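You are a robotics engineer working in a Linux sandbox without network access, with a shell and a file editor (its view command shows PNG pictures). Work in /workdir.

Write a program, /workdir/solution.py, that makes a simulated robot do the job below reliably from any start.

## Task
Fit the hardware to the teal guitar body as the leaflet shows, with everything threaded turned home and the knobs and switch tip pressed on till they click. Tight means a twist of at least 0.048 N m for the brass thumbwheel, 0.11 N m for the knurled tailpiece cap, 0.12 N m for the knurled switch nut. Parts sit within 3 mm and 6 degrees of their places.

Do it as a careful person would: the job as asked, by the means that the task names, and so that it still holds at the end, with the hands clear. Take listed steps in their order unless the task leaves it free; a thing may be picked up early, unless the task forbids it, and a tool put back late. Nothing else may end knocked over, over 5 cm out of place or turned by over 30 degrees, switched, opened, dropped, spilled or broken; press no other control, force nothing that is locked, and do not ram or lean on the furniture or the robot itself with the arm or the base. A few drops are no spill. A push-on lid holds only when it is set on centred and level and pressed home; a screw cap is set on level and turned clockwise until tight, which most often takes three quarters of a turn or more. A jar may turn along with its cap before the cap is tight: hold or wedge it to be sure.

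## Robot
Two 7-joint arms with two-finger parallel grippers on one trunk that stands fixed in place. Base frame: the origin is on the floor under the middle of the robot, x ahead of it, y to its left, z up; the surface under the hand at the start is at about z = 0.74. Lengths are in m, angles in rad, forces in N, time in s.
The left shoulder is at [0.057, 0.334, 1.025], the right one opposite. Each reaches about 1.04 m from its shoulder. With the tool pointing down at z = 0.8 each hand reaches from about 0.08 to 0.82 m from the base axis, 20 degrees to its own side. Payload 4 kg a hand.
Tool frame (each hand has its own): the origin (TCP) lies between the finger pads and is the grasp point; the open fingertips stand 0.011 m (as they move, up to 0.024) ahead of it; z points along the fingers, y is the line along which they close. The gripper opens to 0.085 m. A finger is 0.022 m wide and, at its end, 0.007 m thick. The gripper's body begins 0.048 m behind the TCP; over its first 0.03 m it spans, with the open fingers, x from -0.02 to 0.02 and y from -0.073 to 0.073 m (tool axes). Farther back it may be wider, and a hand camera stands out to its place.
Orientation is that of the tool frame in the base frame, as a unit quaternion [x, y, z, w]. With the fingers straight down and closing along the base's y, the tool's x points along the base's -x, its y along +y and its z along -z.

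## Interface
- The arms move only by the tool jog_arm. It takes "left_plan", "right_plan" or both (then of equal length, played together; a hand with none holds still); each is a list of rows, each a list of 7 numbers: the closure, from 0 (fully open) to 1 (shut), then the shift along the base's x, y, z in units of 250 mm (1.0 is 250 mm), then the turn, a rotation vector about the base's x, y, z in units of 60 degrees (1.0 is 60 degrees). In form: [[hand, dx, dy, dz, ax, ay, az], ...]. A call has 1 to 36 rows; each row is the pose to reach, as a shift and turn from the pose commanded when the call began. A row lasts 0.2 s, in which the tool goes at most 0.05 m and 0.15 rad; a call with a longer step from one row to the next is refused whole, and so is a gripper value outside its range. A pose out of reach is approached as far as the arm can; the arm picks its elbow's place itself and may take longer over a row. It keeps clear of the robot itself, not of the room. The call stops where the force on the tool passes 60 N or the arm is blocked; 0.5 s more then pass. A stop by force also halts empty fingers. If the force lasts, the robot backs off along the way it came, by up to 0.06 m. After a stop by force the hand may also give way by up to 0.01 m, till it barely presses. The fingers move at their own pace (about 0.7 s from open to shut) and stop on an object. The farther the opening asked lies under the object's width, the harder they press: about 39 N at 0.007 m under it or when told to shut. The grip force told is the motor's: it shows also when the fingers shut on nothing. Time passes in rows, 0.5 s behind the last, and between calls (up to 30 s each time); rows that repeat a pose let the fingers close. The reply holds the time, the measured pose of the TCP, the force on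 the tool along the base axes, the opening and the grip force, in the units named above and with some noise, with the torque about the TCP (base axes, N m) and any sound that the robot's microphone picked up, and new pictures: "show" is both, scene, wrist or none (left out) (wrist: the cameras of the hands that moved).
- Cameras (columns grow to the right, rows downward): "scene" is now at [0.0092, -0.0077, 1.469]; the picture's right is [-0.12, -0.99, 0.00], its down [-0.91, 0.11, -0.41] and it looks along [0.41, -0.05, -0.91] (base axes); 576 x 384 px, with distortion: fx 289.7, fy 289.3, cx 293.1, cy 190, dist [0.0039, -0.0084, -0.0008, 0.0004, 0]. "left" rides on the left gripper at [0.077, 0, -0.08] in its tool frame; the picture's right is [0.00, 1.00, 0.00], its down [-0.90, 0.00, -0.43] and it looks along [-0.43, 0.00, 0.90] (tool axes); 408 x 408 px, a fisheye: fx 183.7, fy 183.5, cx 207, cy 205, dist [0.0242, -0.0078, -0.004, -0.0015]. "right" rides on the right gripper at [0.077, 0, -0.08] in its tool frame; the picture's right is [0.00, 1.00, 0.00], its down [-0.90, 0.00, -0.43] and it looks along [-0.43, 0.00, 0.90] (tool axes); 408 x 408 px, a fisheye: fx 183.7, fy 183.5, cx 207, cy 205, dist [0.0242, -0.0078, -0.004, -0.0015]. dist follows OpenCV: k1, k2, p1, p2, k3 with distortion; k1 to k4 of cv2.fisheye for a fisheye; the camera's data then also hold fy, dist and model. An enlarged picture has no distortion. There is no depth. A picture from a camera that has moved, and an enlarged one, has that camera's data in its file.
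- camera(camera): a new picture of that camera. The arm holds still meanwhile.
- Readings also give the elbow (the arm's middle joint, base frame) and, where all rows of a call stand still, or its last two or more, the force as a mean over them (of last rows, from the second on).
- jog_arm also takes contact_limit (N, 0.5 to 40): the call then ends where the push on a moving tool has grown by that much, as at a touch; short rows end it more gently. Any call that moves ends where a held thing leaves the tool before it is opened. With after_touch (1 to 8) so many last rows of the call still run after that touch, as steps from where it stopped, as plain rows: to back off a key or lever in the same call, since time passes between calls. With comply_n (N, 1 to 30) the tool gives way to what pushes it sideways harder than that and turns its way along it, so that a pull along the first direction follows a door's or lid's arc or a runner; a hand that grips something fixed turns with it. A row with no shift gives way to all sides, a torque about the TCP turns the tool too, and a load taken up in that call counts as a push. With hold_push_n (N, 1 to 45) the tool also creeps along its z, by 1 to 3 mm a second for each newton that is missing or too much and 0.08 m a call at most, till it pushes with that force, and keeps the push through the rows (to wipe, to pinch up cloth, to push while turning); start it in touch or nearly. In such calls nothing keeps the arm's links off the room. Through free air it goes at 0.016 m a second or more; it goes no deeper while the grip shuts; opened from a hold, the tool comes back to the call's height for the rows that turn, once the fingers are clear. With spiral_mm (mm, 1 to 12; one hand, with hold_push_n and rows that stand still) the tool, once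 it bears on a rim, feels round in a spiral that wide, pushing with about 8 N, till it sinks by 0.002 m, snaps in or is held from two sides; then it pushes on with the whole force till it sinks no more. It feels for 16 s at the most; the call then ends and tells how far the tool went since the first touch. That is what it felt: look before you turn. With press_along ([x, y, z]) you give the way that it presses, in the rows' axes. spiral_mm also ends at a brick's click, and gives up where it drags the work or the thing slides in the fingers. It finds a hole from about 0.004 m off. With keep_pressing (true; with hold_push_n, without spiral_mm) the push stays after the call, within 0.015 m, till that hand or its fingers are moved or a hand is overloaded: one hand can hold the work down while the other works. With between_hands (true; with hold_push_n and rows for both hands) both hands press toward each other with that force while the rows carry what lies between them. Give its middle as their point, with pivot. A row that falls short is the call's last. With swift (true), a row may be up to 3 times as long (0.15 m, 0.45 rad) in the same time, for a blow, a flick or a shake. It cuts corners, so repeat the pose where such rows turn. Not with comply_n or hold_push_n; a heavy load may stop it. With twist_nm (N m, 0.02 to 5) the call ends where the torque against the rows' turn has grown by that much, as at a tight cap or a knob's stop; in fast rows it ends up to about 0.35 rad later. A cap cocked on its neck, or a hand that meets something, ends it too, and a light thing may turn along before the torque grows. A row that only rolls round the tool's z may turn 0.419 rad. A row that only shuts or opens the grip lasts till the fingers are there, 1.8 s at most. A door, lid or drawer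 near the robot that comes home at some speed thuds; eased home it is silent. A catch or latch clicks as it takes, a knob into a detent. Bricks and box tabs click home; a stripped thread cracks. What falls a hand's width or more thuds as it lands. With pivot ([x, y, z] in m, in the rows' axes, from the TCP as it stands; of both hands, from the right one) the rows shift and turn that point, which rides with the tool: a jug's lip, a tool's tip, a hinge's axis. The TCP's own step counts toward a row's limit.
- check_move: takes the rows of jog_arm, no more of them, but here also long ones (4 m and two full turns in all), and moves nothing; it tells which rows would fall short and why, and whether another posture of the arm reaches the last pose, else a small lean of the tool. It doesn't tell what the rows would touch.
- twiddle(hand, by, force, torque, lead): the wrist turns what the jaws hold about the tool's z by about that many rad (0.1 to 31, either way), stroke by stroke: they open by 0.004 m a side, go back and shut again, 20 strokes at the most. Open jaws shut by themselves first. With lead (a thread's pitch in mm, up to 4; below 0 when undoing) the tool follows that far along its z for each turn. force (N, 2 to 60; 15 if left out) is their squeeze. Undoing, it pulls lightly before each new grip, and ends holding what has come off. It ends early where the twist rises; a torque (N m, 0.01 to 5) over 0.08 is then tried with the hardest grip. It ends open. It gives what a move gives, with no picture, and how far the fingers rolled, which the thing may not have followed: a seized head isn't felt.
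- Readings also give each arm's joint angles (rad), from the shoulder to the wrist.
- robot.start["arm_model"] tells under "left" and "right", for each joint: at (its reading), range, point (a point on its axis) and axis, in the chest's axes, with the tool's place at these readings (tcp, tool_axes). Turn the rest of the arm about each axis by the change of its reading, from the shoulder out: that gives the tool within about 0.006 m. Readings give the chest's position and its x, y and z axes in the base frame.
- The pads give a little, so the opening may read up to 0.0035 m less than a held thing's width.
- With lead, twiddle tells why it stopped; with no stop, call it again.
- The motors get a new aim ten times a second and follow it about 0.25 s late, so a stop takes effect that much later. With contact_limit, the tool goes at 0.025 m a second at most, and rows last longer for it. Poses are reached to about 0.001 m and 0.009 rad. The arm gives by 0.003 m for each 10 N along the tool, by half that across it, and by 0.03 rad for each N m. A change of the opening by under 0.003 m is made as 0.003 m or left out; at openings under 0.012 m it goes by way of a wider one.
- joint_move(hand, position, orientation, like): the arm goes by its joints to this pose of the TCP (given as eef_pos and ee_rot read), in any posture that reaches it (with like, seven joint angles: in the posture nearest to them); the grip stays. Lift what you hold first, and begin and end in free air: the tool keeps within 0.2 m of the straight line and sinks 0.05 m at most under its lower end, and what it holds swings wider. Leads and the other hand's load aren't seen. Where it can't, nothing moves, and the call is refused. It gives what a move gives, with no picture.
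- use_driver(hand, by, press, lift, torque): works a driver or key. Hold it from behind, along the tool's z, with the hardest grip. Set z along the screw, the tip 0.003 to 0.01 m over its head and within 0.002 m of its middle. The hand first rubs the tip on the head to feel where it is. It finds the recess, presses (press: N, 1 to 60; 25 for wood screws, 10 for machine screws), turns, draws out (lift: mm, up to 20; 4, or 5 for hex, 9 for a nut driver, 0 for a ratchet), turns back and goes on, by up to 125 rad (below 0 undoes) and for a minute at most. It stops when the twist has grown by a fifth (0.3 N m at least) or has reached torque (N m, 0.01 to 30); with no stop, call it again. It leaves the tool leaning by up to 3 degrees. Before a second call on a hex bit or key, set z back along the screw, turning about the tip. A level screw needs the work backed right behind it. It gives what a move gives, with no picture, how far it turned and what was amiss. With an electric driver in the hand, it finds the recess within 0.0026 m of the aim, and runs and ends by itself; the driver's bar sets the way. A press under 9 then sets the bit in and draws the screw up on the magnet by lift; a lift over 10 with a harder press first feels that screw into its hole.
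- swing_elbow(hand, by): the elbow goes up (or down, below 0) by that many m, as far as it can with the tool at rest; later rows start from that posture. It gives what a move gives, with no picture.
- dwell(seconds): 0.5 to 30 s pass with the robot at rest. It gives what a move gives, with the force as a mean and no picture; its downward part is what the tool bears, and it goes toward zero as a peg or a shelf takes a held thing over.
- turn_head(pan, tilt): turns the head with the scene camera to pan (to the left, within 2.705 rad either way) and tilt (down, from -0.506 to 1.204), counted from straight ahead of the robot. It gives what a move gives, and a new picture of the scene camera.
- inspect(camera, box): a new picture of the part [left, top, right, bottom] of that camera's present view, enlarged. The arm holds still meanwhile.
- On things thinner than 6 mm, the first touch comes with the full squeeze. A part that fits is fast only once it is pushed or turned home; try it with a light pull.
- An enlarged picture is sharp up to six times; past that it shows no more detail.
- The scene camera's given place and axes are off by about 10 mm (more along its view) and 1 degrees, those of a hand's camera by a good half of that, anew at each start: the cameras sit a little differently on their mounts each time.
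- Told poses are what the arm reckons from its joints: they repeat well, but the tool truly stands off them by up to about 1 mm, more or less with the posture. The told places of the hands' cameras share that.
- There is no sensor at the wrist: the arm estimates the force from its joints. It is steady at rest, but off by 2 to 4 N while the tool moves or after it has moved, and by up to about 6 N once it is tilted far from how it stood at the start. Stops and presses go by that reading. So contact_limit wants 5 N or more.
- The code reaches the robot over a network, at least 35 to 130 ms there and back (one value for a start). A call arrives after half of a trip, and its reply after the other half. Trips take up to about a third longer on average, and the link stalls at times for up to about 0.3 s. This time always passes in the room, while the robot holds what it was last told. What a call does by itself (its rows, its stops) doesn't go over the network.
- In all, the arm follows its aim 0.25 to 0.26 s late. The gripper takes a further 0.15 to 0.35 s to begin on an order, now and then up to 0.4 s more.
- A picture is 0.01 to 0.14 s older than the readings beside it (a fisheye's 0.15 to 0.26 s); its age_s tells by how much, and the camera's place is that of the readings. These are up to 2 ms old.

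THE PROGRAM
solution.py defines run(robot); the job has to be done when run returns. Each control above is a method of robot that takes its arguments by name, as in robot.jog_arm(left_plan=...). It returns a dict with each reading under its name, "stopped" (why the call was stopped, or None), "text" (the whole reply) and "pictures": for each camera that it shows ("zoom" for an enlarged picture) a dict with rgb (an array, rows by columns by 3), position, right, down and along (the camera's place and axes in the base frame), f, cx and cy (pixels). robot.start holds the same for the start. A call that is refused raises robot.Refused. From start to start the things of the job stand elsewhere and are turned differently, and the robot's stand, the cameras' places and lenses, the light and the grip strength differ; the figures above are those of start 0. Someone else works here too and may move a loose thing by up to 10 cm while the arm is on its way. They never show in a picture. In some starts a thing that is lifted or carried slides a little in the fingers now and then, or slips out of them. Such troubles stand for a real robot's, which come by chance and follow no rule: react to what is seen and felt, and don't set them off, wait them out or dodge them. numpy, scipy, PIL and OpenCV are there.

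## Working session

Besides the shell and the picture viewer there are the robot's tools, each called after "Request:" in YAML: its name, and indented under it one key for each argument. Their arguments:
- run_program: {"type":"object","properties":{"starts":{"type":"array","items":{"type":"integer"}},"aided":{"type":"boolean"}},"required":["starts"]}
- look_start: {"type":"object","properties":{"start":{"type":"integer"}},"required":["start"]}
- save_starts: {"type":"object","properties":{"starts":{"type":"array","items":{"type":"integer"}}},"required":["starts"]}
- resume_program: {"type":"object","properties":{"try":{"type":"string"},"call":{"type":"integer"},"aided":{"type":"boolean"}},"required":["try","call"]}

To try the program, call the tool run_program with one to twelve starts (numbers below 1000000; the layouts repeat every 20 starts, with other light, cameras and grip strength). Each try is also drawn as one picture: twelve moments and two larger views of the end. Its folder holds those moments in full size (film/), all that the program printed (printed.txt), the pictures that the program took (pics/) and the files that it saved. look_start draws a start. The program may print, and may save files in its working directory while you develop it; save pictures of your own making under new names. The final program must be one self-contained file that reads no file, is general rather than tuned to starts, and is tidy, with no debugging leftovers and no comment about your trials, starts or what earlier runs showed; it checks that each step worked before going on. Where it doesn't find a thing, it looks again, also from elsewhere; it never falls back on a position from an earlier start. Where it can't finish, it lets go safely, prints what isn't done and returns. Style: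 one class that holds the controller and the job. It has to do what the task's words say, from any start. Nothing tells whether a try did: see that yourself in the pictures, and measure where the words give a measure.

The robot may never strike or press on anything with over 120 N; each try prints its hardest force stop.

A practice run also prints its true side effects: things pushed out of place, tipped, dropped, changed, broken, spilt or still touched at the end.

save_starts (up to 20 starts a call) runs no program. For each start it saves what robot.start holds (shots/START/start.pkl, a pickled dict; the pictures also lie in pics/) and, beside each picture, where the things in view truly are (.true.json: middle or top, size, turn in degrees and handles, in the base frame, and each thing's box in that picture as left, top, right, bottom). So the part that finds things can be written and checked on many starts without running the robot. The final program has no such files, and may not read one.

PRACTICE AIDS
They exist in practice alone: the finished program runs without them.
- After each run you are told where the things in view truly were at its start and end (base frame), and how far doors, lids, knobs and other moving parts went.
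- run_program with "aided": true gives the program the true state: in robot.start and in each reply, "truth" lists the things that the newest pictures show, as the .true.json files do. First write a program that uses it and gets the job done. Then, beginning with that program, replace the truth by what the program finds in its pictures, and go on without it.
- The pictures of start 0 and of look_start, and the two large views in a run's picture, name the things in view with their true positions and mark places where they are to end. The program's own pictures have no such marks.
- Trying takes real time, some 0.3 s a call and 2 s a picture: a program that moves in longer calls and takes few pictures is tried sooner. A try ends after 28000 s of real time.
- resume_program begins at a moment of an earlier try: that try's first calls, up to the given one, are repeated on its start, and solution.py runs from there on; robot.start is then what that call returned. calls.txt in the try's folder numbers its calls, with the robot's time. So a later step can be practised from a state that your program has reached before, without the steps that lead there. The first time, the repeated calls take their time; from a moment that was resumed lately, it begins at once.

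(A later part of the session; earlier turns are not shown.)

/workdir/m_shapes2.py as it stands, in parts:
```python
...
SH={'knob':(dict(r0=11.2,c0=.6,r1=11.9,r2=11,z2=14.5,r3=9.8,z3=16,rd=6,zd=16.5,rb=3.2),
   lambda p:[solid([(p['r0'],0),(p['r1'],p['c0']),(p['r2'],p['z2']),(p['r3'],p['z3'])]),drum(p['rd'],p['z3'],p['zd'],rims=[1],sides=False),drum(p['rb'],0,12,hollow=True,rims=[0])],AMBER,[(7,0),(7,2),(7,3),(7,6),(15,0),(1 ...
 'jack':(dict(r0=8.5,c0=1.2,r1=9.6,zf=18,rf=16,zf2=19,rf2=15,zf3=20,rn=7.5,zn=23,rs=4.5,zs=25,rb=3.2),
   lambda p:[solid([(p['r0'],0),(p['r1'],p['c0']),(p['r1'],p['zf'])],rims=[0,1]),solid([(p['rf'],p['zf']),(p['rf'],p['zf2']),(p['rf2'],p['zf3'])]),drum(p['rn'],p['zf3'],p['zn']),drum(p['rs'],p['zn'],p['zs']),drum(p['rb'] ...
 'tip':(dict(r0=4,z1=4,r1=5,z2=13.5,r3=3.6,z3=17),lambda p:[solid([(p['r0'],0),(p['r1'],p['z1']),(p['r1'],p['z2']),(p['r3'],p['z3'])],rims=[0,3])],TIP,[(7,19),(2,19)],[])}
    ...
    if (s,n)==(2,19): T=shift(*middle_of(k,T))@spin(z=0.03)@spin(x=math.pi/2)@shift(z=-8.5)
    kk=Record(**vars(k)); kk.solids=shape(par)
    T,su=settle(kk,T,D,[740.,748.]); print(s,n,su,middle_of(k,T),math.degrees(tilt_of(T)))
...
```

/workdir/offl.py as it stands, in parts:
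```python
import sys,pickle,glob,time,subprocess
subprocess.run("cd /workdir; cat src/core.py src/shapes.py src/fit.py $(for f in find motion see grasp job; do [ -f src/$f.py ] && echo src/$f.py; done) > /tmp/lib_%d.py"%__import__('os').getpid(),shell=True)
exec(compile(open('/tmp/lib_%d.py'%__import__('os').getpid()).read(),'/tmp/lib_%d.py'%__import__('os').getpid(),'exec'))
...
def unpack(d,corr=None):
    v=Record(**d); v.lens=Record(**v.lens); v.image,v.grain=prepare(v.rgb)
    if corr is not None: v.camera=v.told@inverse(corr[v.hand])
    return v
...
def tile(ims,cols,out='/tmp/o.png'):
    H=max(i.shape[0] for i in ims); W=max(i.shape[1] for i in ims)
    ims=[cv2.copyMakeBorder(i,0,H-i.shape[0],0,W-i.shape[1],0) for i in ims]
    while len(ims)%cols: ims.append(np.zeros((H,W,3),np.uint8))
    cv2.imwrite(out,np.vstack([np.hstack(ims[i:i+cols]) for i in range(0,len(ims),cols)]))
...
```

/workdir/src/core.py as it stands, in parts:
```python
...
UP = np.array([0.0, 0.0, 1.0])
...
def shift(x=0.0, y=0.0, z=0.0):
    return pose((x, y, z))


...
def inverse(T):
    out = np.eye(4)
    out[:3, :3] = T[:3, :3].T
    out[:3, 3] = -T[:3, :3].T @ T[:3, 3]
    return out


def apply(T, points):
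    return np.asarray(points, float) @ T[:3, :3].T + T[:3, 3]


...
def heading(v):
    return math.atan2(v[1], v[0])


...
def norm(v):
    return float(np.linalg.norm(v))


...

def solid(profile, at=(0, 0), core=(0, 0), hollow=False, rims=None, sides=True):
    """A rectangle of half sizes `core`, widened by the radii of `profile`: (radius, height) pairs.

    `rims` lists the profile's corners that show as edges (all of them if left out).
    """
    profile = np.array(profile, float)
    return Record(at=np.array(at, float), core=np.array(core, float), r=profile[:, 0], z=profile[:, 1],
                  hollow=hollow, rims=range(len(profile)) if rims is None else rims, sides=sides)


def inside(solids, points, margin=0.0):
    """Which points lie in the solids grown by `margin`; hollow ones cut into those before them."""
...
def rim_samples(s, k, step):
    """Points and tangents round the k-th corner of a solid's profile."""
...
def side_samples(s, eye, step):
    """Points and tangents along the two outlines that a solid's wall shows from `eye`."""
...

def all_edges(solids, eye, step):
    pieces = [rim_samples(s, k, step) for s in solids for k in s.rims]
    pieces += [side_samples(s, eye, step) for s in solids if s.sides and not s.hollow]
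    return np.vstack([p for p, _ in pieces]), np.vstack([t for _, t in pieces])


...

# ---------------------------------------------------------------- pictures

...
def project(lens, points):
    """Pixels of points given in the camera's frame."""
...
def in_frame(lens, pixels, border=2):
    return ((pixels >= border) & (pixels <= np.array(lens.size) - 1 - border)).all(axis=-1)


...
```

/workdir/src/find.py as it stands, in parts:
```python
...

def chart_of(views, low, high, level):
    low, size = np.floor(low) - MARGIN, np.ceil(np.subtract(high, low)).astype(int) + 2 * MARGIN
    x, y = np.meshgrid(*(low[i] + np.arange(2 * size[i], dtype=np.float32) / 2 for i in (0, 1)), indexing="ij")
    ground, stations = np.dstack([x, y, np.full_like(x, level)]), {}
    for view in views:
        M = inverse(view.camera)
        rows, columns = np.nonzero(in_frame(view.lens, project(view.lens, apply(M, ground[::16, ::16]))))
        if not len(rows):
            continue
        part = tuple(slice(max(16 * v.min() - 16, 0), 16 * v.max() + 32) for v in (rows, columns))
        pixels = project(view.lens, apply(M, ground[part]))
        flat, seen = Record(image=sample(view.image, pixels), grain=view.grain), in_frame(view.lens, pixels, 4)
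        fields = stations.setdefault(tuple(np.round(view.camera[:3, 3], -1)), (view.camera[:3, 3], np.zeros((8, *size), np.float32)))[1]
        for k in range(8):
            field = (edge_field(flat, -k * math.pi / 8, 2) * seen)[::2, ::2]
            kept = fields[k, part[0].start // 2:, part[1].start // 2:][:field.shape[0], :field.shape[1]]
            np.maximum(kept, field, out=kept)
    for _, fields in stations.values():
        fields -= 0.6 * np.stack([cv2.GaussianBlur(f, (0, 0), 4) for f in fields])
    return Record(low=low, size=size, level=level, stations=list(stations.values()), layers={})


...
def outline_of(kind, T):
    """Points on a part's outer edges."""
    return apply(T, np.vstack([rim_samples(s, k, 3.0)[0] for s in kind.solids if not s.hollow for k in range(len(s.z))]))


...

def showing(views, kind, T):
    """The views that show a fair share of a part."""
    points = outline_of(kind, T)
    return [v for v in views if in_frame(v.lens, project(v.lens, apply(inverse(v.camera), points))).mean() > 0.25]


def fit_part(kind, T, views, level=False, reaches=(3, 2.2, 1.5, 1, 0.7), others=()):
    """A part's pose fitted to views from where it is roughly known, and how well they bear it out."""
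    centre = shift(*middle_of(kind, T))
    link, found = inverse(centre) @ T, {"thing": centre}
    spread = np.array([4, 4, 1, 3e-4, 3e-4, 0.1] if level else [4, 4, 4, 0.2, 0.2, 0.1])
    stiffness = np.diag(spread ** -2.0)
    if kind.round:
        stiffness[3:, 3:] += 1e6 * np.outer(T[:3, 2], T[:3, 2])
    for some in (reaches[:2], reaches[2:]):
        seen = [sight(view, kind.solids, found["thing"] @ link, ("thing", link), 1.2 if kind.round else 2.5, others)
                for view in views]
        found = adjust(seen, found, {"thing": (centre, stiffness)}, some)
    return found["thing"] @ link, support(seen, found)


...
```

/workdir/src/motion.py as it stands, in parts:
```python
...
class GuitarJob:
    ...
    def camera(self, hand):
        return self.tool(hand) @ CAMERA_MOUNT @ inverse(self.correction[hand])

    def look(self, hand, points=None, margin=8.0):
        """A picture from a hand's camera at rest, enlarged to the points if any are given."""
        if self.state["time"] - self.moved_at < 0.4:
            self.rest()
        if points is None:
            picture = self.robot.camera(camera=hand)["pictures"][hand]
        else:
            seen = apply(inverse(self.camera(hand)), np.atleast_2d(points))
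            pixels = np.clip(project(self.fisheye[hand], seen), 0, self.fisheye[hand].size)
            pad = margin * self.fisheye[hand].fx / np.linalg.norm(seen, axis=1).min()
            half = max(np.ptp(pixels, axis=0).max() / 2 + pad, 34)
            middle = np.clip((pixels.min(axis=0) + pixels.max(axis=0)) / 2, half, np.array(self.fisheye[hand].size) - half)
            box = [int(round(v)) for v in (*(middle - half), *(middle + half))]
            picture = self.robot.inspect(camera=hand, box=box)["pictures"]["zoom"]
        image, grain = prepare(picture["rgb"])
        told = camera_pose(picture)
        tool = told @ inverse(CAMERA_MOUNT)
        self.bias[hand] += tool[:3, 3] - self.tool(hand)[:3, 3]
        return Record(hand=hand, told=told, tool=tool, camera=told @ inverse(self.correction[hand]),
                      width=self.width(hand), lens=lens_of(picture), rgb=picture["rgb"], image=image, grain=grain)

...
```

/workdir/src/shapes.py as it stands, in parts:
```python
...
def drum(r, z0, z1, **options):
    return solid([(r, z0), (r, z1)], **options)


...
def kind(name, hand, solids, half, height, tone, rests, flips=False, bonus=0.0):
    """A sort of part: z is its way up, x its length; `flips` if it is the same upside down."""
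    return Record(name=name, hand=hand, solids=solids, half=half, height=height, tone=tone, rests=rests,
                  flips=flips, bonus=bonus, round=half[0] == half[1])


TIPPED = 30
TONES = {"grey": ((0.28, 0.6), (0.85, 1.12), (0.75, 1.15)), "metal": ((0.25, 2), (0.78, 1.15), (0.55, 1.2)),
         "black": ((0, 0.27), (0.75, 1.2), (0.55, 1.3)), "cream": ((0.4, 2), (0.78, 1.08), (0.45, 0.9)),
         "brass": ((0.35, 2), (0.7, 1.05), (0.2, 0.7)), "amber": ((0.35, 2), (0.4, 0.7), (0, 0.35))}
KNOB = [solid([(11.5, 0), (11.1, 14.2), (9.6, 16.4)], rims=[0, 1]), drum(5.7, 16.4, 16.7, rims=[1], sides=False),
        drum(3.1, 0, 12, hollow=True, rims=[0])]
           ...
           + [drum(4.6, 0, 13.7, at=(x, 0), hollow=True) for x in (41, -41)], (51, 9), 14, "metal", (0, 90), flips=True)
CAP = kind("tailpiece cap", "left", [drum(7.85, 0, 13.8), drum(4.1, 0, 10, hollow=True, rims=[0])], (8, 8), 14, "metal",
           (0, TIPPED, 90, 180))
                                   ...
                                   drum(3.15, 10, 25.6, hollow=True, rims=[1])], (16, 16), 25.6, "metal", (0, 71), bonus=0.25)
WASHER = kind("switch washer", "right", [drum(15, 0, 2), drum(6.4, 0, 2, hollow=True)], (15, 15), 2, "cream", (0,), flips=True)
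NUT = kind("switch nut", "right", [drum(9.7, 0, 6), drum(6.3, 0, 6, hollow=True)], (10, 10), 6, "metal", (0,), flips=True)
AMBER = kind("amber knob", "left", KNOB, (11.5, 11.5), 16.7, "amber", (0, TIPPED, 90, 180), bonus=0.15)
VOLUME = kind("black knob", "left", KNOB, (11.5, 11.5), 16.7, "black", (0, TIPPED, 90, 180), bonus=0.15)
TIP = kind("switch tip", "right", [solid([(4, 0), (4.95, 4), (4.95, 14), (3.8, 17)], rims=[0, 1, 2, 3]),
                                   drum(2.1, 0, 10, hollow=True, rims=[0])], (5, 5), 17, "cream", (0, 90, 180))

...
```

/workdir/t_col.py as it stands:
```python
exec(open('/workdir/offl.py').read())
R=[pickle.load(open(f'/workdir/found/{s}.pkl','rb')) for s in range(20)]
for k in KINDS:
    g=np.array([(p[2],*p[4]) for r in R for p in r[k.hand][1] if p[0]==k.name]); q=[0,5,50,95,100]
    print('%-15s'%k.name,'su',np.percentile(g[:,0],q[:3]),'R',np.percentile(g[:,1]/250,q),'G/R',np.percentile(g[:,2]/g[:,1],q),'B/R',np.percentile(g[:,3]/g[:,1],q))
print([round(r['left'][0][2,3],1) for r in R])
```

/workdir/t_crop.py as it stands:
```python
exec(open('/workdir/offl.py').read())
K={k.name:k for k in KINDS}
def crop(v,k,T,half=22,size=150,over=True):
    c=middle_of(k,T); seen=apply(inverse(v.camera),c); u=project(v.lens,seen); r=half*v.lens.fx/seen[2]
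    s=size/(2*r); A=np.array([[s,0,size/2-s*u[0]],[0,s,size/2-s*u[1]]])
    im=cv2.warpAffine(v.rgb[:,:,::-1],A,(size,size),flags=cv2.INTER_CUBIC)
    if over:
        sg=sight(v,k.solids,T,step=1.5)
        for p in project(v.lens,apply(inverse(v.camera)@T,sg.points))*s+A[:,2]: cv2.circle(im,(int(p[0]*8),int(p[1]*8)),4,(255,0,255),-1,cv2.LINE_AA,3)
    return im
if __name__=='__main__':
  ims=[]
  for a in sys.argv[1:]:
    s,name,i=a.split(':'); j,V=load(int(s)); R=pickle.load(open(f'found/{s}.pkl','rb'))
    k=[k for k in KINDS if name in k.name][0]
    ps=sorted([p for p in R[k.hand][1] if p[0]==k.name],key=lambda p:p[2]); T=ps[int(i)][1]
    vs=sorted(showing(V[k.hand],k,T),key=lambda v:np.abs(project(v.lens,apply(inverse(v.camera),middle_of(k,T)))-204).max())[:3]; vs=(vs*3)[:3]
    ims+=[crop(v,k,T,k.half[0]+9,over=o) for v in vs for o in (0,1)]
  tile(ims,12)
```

View /tmp/o.png

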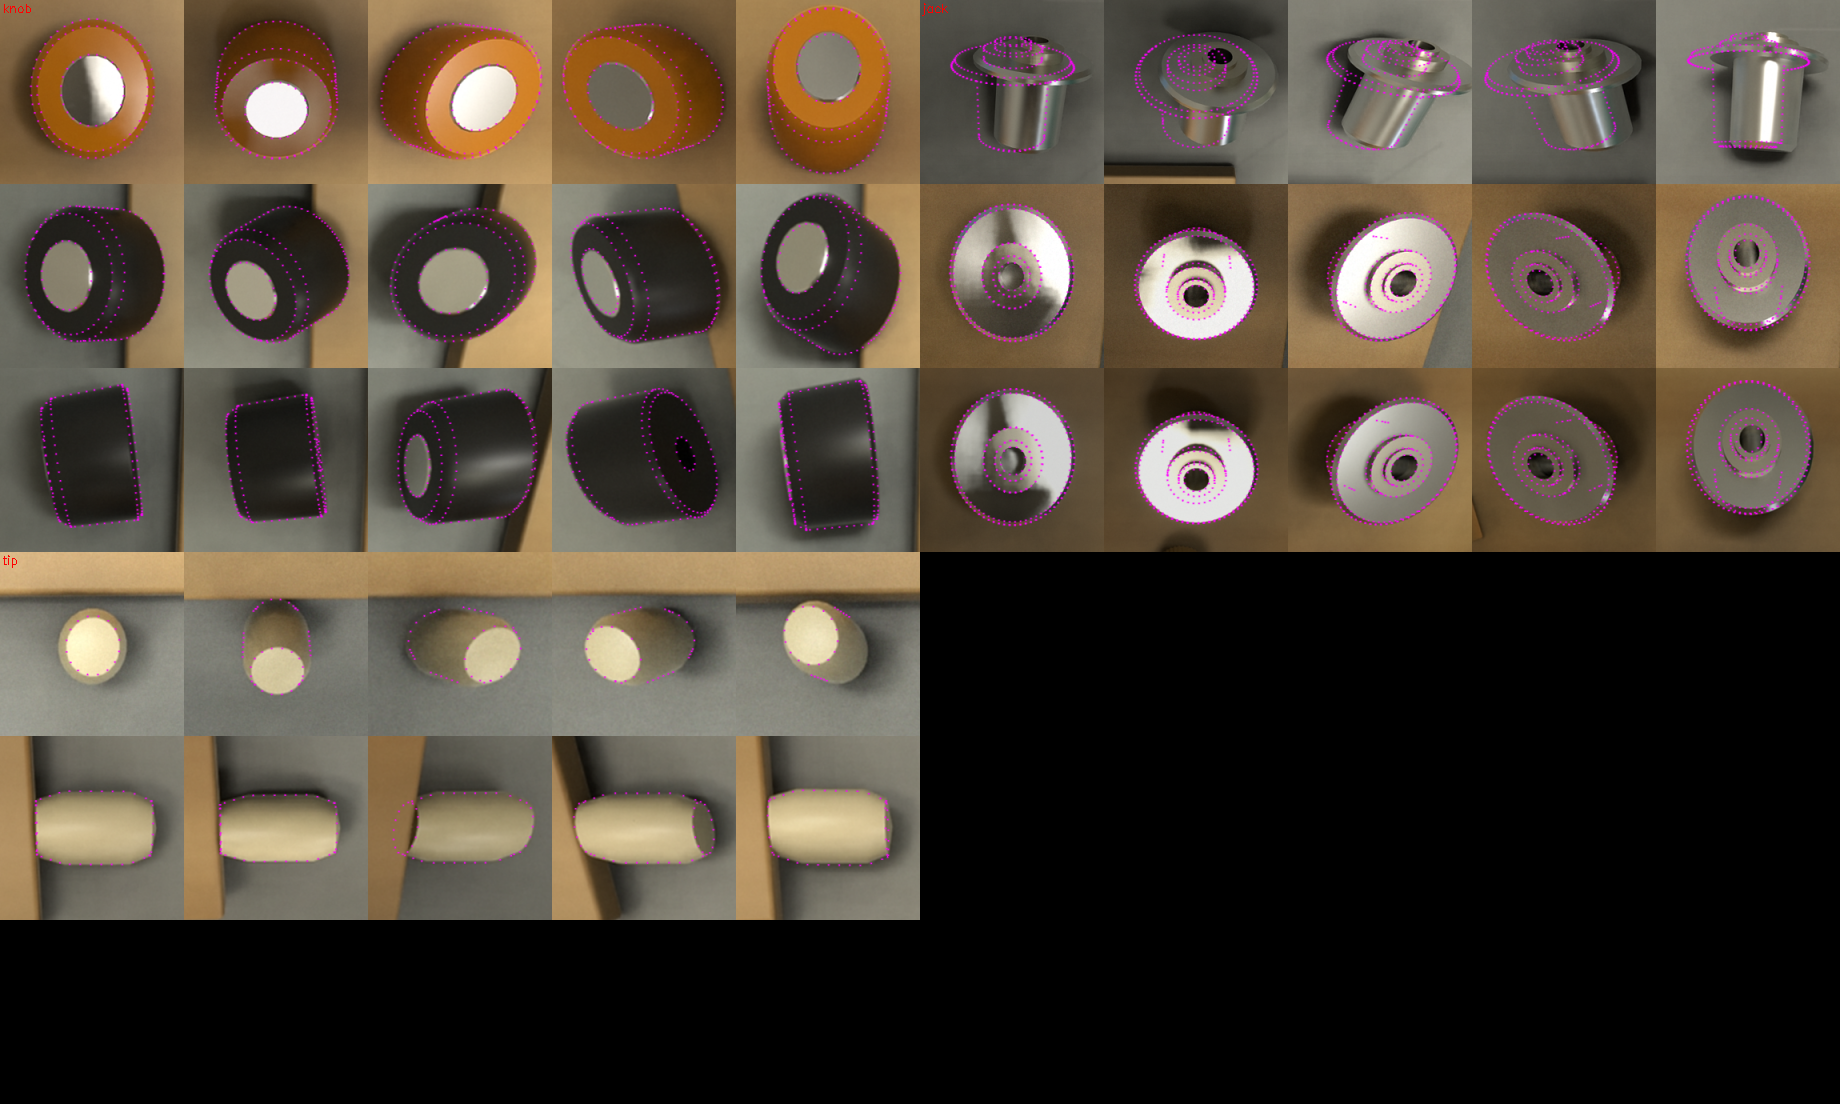

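```bash
cd /workdir && python3 - <<'EOF'
p='src/core.py'; s=open(p).read()
old=s[s.index("def all_edges("):s.index("# ---------------------------------------------------------------- pictures")]
s=s.replace(old,'''def horizon_samples(s, k, eye, step):
    """The stretch of a rim that lies on the solid's outline as seen from `eye`."""
    points, tangents = rim_samples(s, k, step)
    ray = eye - points
    out = ray[:, 0] * tangents[:, 1] - ray[:, 1] * tangents[:, 0]
    r, z = np.r_[-1, s.r, -1], np.r_[s.z[0], s.z, s.z[-1]]
    below, above = (out * (z[i + 1] - z[i]) > ray[:, 2] * (r[i + 1] - r[i]) for i in (k, k + 1))
    return points[below != above], tangents[below != above]


def all_edges(solids, eye, step):
    pieces = [rim_samples(s, k, step) for s in solids for k in s.rims]
    for s in solids:
        if s.sides and not s.hollow:
            pieces += [horizon_samples(s, k, eye, step) for k in range(len(s.z)) if k not in s.rims]
            pieces += [side_samples(s, eye, step)]
    return np.vstack([p for p, _ in pieces]), np.vstack([t for _, t in pieces])


def hidden(solids, points, eye, margin=-0.15):
    """Which points have one of the solids between them and `eye`."""
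    ray = eye - points
    ray /= np.linalg.norm(ray, axis=1, keepdims=True)
    steps = np.r_[0.6, np.arange(1.2, 20, 1.4), np.geomspace(21, 110, 8)]
    return inside(solids, points[:, None] + ray[:, None] * steps[:, None], margin).any(axis=1)


''')
s=s.replace("`rims` lists the profile's corners that show as edges (all of them if left out).","`rims` lists the profile's corners that show as edges even inside its outline (all of them if left out).")
open(p,'w').write(s)
p='m_shapes2.py'; s=open(p).read()
s=s.replace("    kk=Record","    if (s,n)==(7,9): T=shift(-2,-5.2,-1)@T\n    kk=Record")
s=s.replace("""lambda p:[solid([(p['r0'],0),(p['r1'],p['c0']),(p['r2'],p['z2']),(p['r3'],p['z3'])]),""","""lambda p:[solid([(p['r0'],0),(p['r1'],p['c0']),(p['r2'],p['z2']),(p['r3'],p['z3'])],rims=[0,3]),""")
s=s.replace("zf=18,rf=16,zf2=19,rf2=15,zf3=20,rn=7.5,zn=23,rs=4.5,zs=25","zf=18.3,rf=16,zf2=19.5,rf2=15,zf3=20.7,rn=7.5,zn=23.3,rs=4.6,zs=24.8")
s=s.replace("(p['r1'],p['zf'])],rims=[0,1])","(p['r1'],p['zf'])],rims=[1])")
open(p,'w').write(s)
EOF
for k in knob jack tip; do python3 m_shapes2.py $k | tail -2; done; cp /tmp/jack.png /tmp/o.png
```

```text
{'r0': 11.34, 'c0': 0.58, 'r1': 11.92, 'r2': 11.57, 'z2': 13.94, 'r3': 10.21, 'z3': 16.3, 'rd': 5.78, 'zd': 16.71, 'rb': 3.05} 0.8527754382443874
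{'7_0': (np.float64(747.5), 0.2), '7_2': (np.float64(747.3), 0.9), '7_3': (np.float64(747.0), 0.6), '7_6': (np.float64(747.2), 0.4), '15_0': (np.float64(745.7), 34.2), '15_2': (np.float64(750.1), 88.2), '15_5': (np.float64(743.9), 25.0), '15_10': (np.float64(747.0), 0.3)}
{'r0': 7.74, 'c0': 0.88, 'r1': 9.58, 'zf': 18.96, 'rf': 15.97, 'zf2': 19.06, 'rf2': 14.98, 'zf3': 20.32, 'rn': 7.53, 'zn': 22.65, 'rs': 4.62, 'zs': 24.07, 'rb': 3.21} 0.6309264684333613
{'7_9': (np.float64(747.9), 70.0), '2_4': (np.float64(748.8), 0.9), '8_3': (np.float64(748.3), 0.3)}
{'r0': 3.77, 'z1': 4.47, 'r1': 5.03, 'z2': 14.07, 'r3': 3.82, 'z3': 17.38} 0.8439989434558852
{'7_19': (np.float64(738.8), 1.0), '2_19': (np.float64(743.9), 91.9)}
```

View /tmp/o.png

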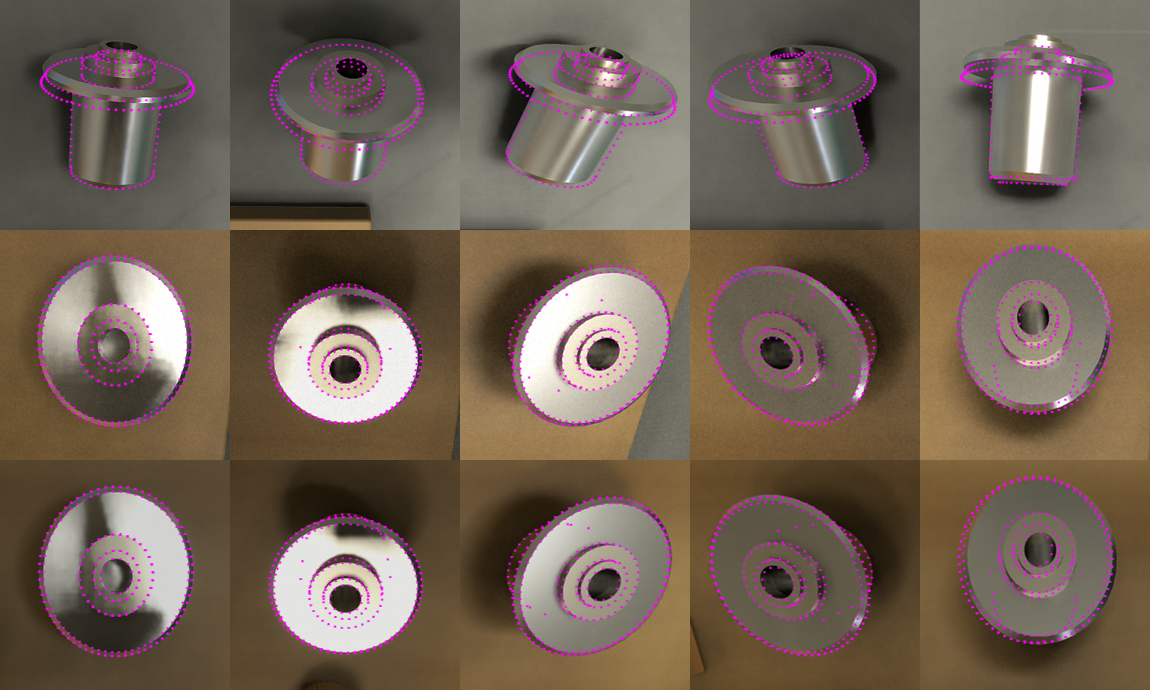

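```bash
cd /workdir && sed -i 's/r0=8.5,c0=1.2,r1=9.6,zf=18.3,rf=16,zf2=19.5,rf2=15,zf3=20.7,rn=7.5,zn=23.3,rs=4.6,zs=24.8/r0=8.2,c0=1.4,r1=9.6,zf=19.3,rf=16,zf2=20.4,rf2=15,zf3=21.6,rn=7.5,zn=24.0,rs=4.6,zs=25.5/; s/T=shift(-2,-5.2,-1)@T/T=shift(-1,-4.8,-1)@T/' m_shapes2.py && python3 m_shapes2.py jack; cp /tmp/jack.png /tmp/o.png; python3 -c "
import cv2;im=cv2.imread('/tmp/o.png');cv2.imwrite('/tmp/o.png',cv2.resize(im[:230],None,fx=1.5,fy=1.5))"
```

```text
7 9 0.6347311952304427 [751.66 236.88 751.77] 70.1680864879431
2 4 0.8044245803967647 [616.49 253.93 760.36] 0.007175337123672767
8 3 0.7621432927733944 [624.08 275.8  759.87] 0.0013266054590783454
{'r0': 7.68, 'c0': 1.19, 'r1': 9.58, 'zf': 19.76, 'rf': 15.99, 'zf2': 19.76, 'rf2': 14.95, 'zf3': 21.63, 'rn': 7.52, 'zn': 24.14, 'rs': 4.62, 'zs': 25.42, 'rb': 3.2} 0.7698545245755565
{'7_9': (np.float64(747.7), 70.9), '2_4': (np.float64(747.7), 0.2), '8_3': (np.float64(747.2), 0.7)}
```

View /tmp/o.png

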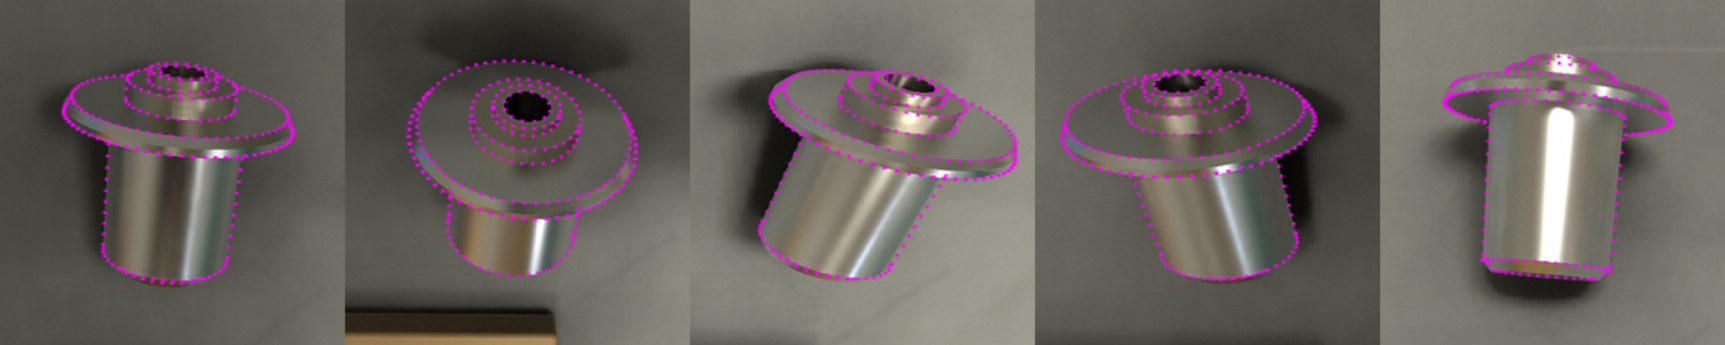

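```bash
cd /workdir && python3 - <<'EOF'
p='src/core.py'; s=open(p).read()
s=s.replace("rims=None, sides=True):","rims=None, sides=True, knurled=False):").replace("rims, sides=sides)","rims, sides=sides, knurled=knurled)")
s=s.replace('''def all_edges(''','''def knurl_samples(s, eye, step):
    """A few of the ridges on a knurled wall that faces `eye`."""
    angles = heading(eye) + np.array([-0.7, -0.25, 0.25, 0.7] if math.hypot(*eye[:2]) > 1.3 * abs(eye[2]) else [])
    points = [(s.r[0] * math.cos(a), s.r[0] * math.sin(a), z) for a in angles for z in np.arange(s.z[0] + 2, s.z[-1] - 1, step)]
    return np.reshape(points, (-1, 3)), np.tile(UP, (len(points), 1))


def all_edges(''')
s=s.replace("pieces += [side_samples(s, eye, step)]","pieces += [side_samples(s, eye, step)] + ([knurl_samples(s, eye, step)] if s.knurled else [])")
open(p,'w').write(s)
p='src/shapes.py'; s=open(p).read()
old=s[s.index("KNOB = ["):s.index("PAD = ")]
s=s.replace(old,'''KNOB = [solid([(11.3, 0), (11.9, 0.6), (11.55, 14), (10.2, 16.2)], rims=[0, 3]), drum(5.8, 16.2, 16.6, rims=[1], sides=False),
        drum(3.1, 0, 12, hollow=True, rims=[0])]
''')
old=s[s.index("JACK = "):s.index("WASHER = ")]
s=s.replace(old,'''JACK = kind("jack plate", "left", [solid([(8.1, 0), (9.6, 1.3), (9.6, 19.5)], rims=[1]),
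                                   solid([(16, 19.5), (16, 20.3), (15, 21.6)], rims=[2]), drum(7.5, 21.6, 24.1),
                                   drum(4.6, 24.1, 25.4, rims=[1]), drum(3.2, 10, 25.4, hollow=True, rims=[1])],
            (16, 16), 25.4, "metal", (0, 71), bonus=0.15)
''')
s=s.replace("(11.5, 11.5), 16.7","(11.8, 11.8), 16.6")
s=s.replace("solid([(4, 0), (4.95, 4), (4.95, 14), (3.8, 17)], rims=[0, 1, 2, 3])","solid([(3.8, 0), (5, 4.2), (5, 13.9), (3.8, 17.2)], rims=[0, 3])").replace("(5, 5), 17,","(5, 5), 17.2,")
s=s.replace("drum(7.85, 0, 13.8)","drum(7.85, 0, 13.8, knurled=True)")
s=s.replace('"amber": ((0.35, 2), (0.4, 0.7), (0, 0.35))','"amber": ((0.35, 2), (0.4, 0.78), (0, 0.27))').replace('"brass": ((0.35, 2), (0.7, 1.05), (0.2, 0.7))','"brass": ((0.35, 2), (0.7, 1.05), (0.25, 0.8))').replace('"metal": ((0.25, 2), (0.78, 1.15), (0.55, 1.2))','"metal": ((0.22, 2), (0.75, 1.15), (0.42, 1.2))').replace('(0.4, 2), (0.78, 1.08), (0.45, 0.9)','(0.35, 2), (0.8, 1.08), (0.5, 0.92)')
s=s.replace('(0, TIPPED, 90, 180), bonus=0.15)','(0, TIPPED, 90, 180), bonus=0.08)')
open(p,'w').write(s)
p='src/find.py'; s=open(p).read()
old=s[s.index("def showing("):s.index("def fit_part(")]
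s=s.replace(old,'''def showing(views, kind, T):
    """From each place, the view that shows a part best, and another if it is cut off in that."""
    points, ranked = outline_of(kind, T), {}
    for view in views:
        seen = apply(inverse(view.camera), points)
        share, sharpness = in_frame(view.lens, project(view.lens, seen)).mean(), view.lens.fx / norm(seen[0])
        if share > 0.2 and sharpness > 0.9:
            ranked.setdefault(place_of(view), []).append((share * sharpness, share, view))
    ranked = [sorted(some, key=lambda entry: -entry[0]) for some in ranked.values()]
    return [entry[2] for some in ranked for entry in some[:1 if some[0][1] > 0.85 else 2]]


''')
s=s.replace("stations.setdefault(tuple(np.round(view.camera[:3, 3], -1)),","stations.setdefault(place_of(view),")
s=s.replace("def chart_of(",'''def place_of(view):
    return view.stop


def chart_of(''').replace('''def place_of(view):
    return view.stop


''','').replace("place_of(view)","view.stop")
open(p,'w').write(s)
p='src/motion.py'; s=open(p).read()
s=s.replace("return Record(hand=hand, told=told,","return Record(hand=hand, stop=self.moved_at, told=told,")
open(p,'w').write(s)
p='offl.py'; s=open(p).read()
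s=s.replace("    if corr is not None","    if not hasattr(v,'stop'): v.stop=tuple(np.round(v.told[:3,3]/7))\n    if corr is not None")
open(p,'w').write(s)
EOF
export OMP_NUM_THREADS=1 OPENBLAS_NUM_THREADS=1; (python3 t_find.py 0 1 2 3 4 5 6 7 8 9 & python3 t_find.py 10 11 12 13 14 15 16 17 18 19; wait) 2>&1 | sort -n; python3 t_col.py | head -14 | cut -c1-75
```

```text
0 17s off saddle bridge [ 0.   0.9 -1.7] tilt 5/0 su 0.82; (black knob 25 0.78)
1 18s left only 10; off saddle bridge [ 1.5 -0.1 -0.9] tilt 6/0 su 0.79; off tailpiece [ 1.7  0.  -1.6] tilt 4/0 su 0.76; MISS jack plate; (amber knob 25 0.78); right only 8; MISS silver pickup; MISS black pickup
2 18s off tailpiece cap [ 0.3 -0.9 -1.8] tilt 85/90 su 0.57; (amber knob 33 0.80); (switch tip 90 0.55)
3 16s off saddle bridge [ 1.2  0.7 -2.2] tilt 5/0 su 0.80; off tailpiece [ 1.9  0.4 -2.1] tilt 3/0 su 0.80; off tailpiece cap [-0.1 -0.3 -2. ] tilt 13/0 su 0.71; (black knob 30 0.72)
4 19s off tailpiece cap [ 0.5 -0.8  0.2] tilt 7/0 su 0.70; right only 8; MISS silver pickup; MISS black pickup
5 21s off saddle bridge [ 0.1 -0.3 -3.6] tilt 8/11 su 0.70; (amber knob 27 0.84)
6 21s left only 10; MISS jack plate; right only 8; MISS silver pickup; MISS black pickup
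7 17s MISS jack plate
8 21s off tailpiece cap [ 0.6 -1.2 -2. ] tilt 4/0 su 0.63; off jack plate [ 0.5 -2.1 -2.2] tilt 0/0 su 0.57; (black knob 26 0.72)
9 16s left only 10; off saddle bridge [-0.6  0.7 -1.5] tilt 5/0 su 0.90; MISS jack plate
10 18s off tailpiece cap [-1.8  0.3  0. ] tilt 9/0 su 0.74
11 17s MISS tailpiece cap; (amber knob 30 0.85)
12 18s off saddle bridge [ 0.5 -1.4 -2.5] tilt 0/0 su 0.86; off tailpiece [ 0.9 -1.5 -3.1] tilt 0/0 su 0.77; MISS jack plate; off pickup ring [ 1.1 -1.6  2.3] tilt 3/7 su 0.91
13 18s off saddle bridge [-1.1  0.3 -1.6] tilt 4/0 su 0.82
14 18s (amber knob 26 0.84)
15 18s left only 10; off tailpiece [ 0.1  0.5 -3.4] tilt 0/0 su 0.68; MISS jack plate; (black knob 90 0.80); (amber knob 24 0.79); (black knob 32 0.74)
16 19s 
17 18s off tailpiece cap [-0.9  0.5 -1.3] tilt 8/0 su 0.74; (amber knob 24 0.78)
18 19s off tailpiece [-0.3 -0.7 -1.5] tilt 90/82 su 0.76; MISS jack plate; board 0.58; off silver pickup [-1.6 -0.6 -0.4] tilt 5/0 su 0.68
19 16s left only 10; off tailpiece [ 0.5 -1.4 -1.4] tilt 4/0 su 0.77; MISS jack plate; right only 8; MISS silver pickup; MISS black pickup
foam pad        su [0.61 0.77 0.87] R [0.35 0.37 0.39 0.44 0.46] G/R [0.92 
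silver pickup   su [0.6  0.65 0.73] R [0.19 0.19 0.65 0.75 0.77] G/R [0.9  
black pickup    su [0.74 0.75 0.79] R [0.11 0.14 0.17 0.19 0.2 ] G/R [0.89 
pickup ring     su [0.69 0.71 0.78] R [0.48 0.56 0.68 0.83 0.85] G/R [0.87 
thumbwheel      su [0.71 0.75 0.81] R [0.59 0.61 0.71 0.91 0.94] G/R [0.72 
saddle bridge   su [0.7  0.72 0.8 ] R [0.35 0.42 0.49 0.54 0.6 ] G/R [0.85 
tailpiece       su [0.68 0.72 0.77] R [0.35 0.37 0.47 0.56 0.95] G/R [0.86 
tailpiece cap   su [0.54 0.57 0.72] R [0.31 0.33 0.59 0.82 0.84] G/R [0.87 
jack plate      su [0.35 0.36 0.61] R [0.34 0.35 0.57 0.82 0.84] G/R [0.83 
switch washer   su [0.78 0.79 0.82] R [0.63 0.69 0.73 0.78 0.79] G/R [0.87 
switch nut      su [0.73 0.74 0.8 ] R [0.39 0.4  0.42 0.47 0.47] G/R [0.76 
amber knob      su [0.78 0.78 0.85] R [0.43 0.44 0.56 0.66 0.7 ] G/R [0.56 
black knob      su [0.72 0.74 0.91] R [0.11 0.12 0.19 0.25 0.27] G/R [0.84 
switch tip      su [0.55 0.65 0.69] R [0.38 0.39 0.49 0.62 0.71] G/R [0.8  
```

```bash
cd /workdir; ls; cat build.sh; wc -l src/*.py
```

```text
__pycache__
build.sh
dev.py
devbase.py
devtail.py
exp1.py
exp2.py
exp3.py
found
lib0.py
m_body.py
m_body2.py
m_body3.py
m_fing.py
m_outline.py
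m_parts.py
m_posts.py
m_shapes2.py
mont.py
offl.py
par0.pkl
par1.pkl
par2.pkl
par3.pkl
pics
runs
seed.py
shots
solution.py
src
start0
t_col.py
t_crop.py
t_find.py
truth.pkl
#!/bin/bash
# build.sh [extra files appended after devtail]
cd /workdir
F="src/core.py src/shapes.py src/fit.py"; for f in find motion see grasp job; do [ -f src/$f.py ] && F="$F src/$f.py"; done
if [ "$1" = final ]; then cat $F src/end.py > solution.py; else cat $F devtail.py "$@" > solution.py; fi
cat $F > /tmp/lib_solution.py
python3 -m py_compile solution.py
  227 src/core.py
  212 src/find.py
  145 src/fit.py
  135 src/motion.py
   87 src/see.py
  117 src/shapes.py
  923 total
```

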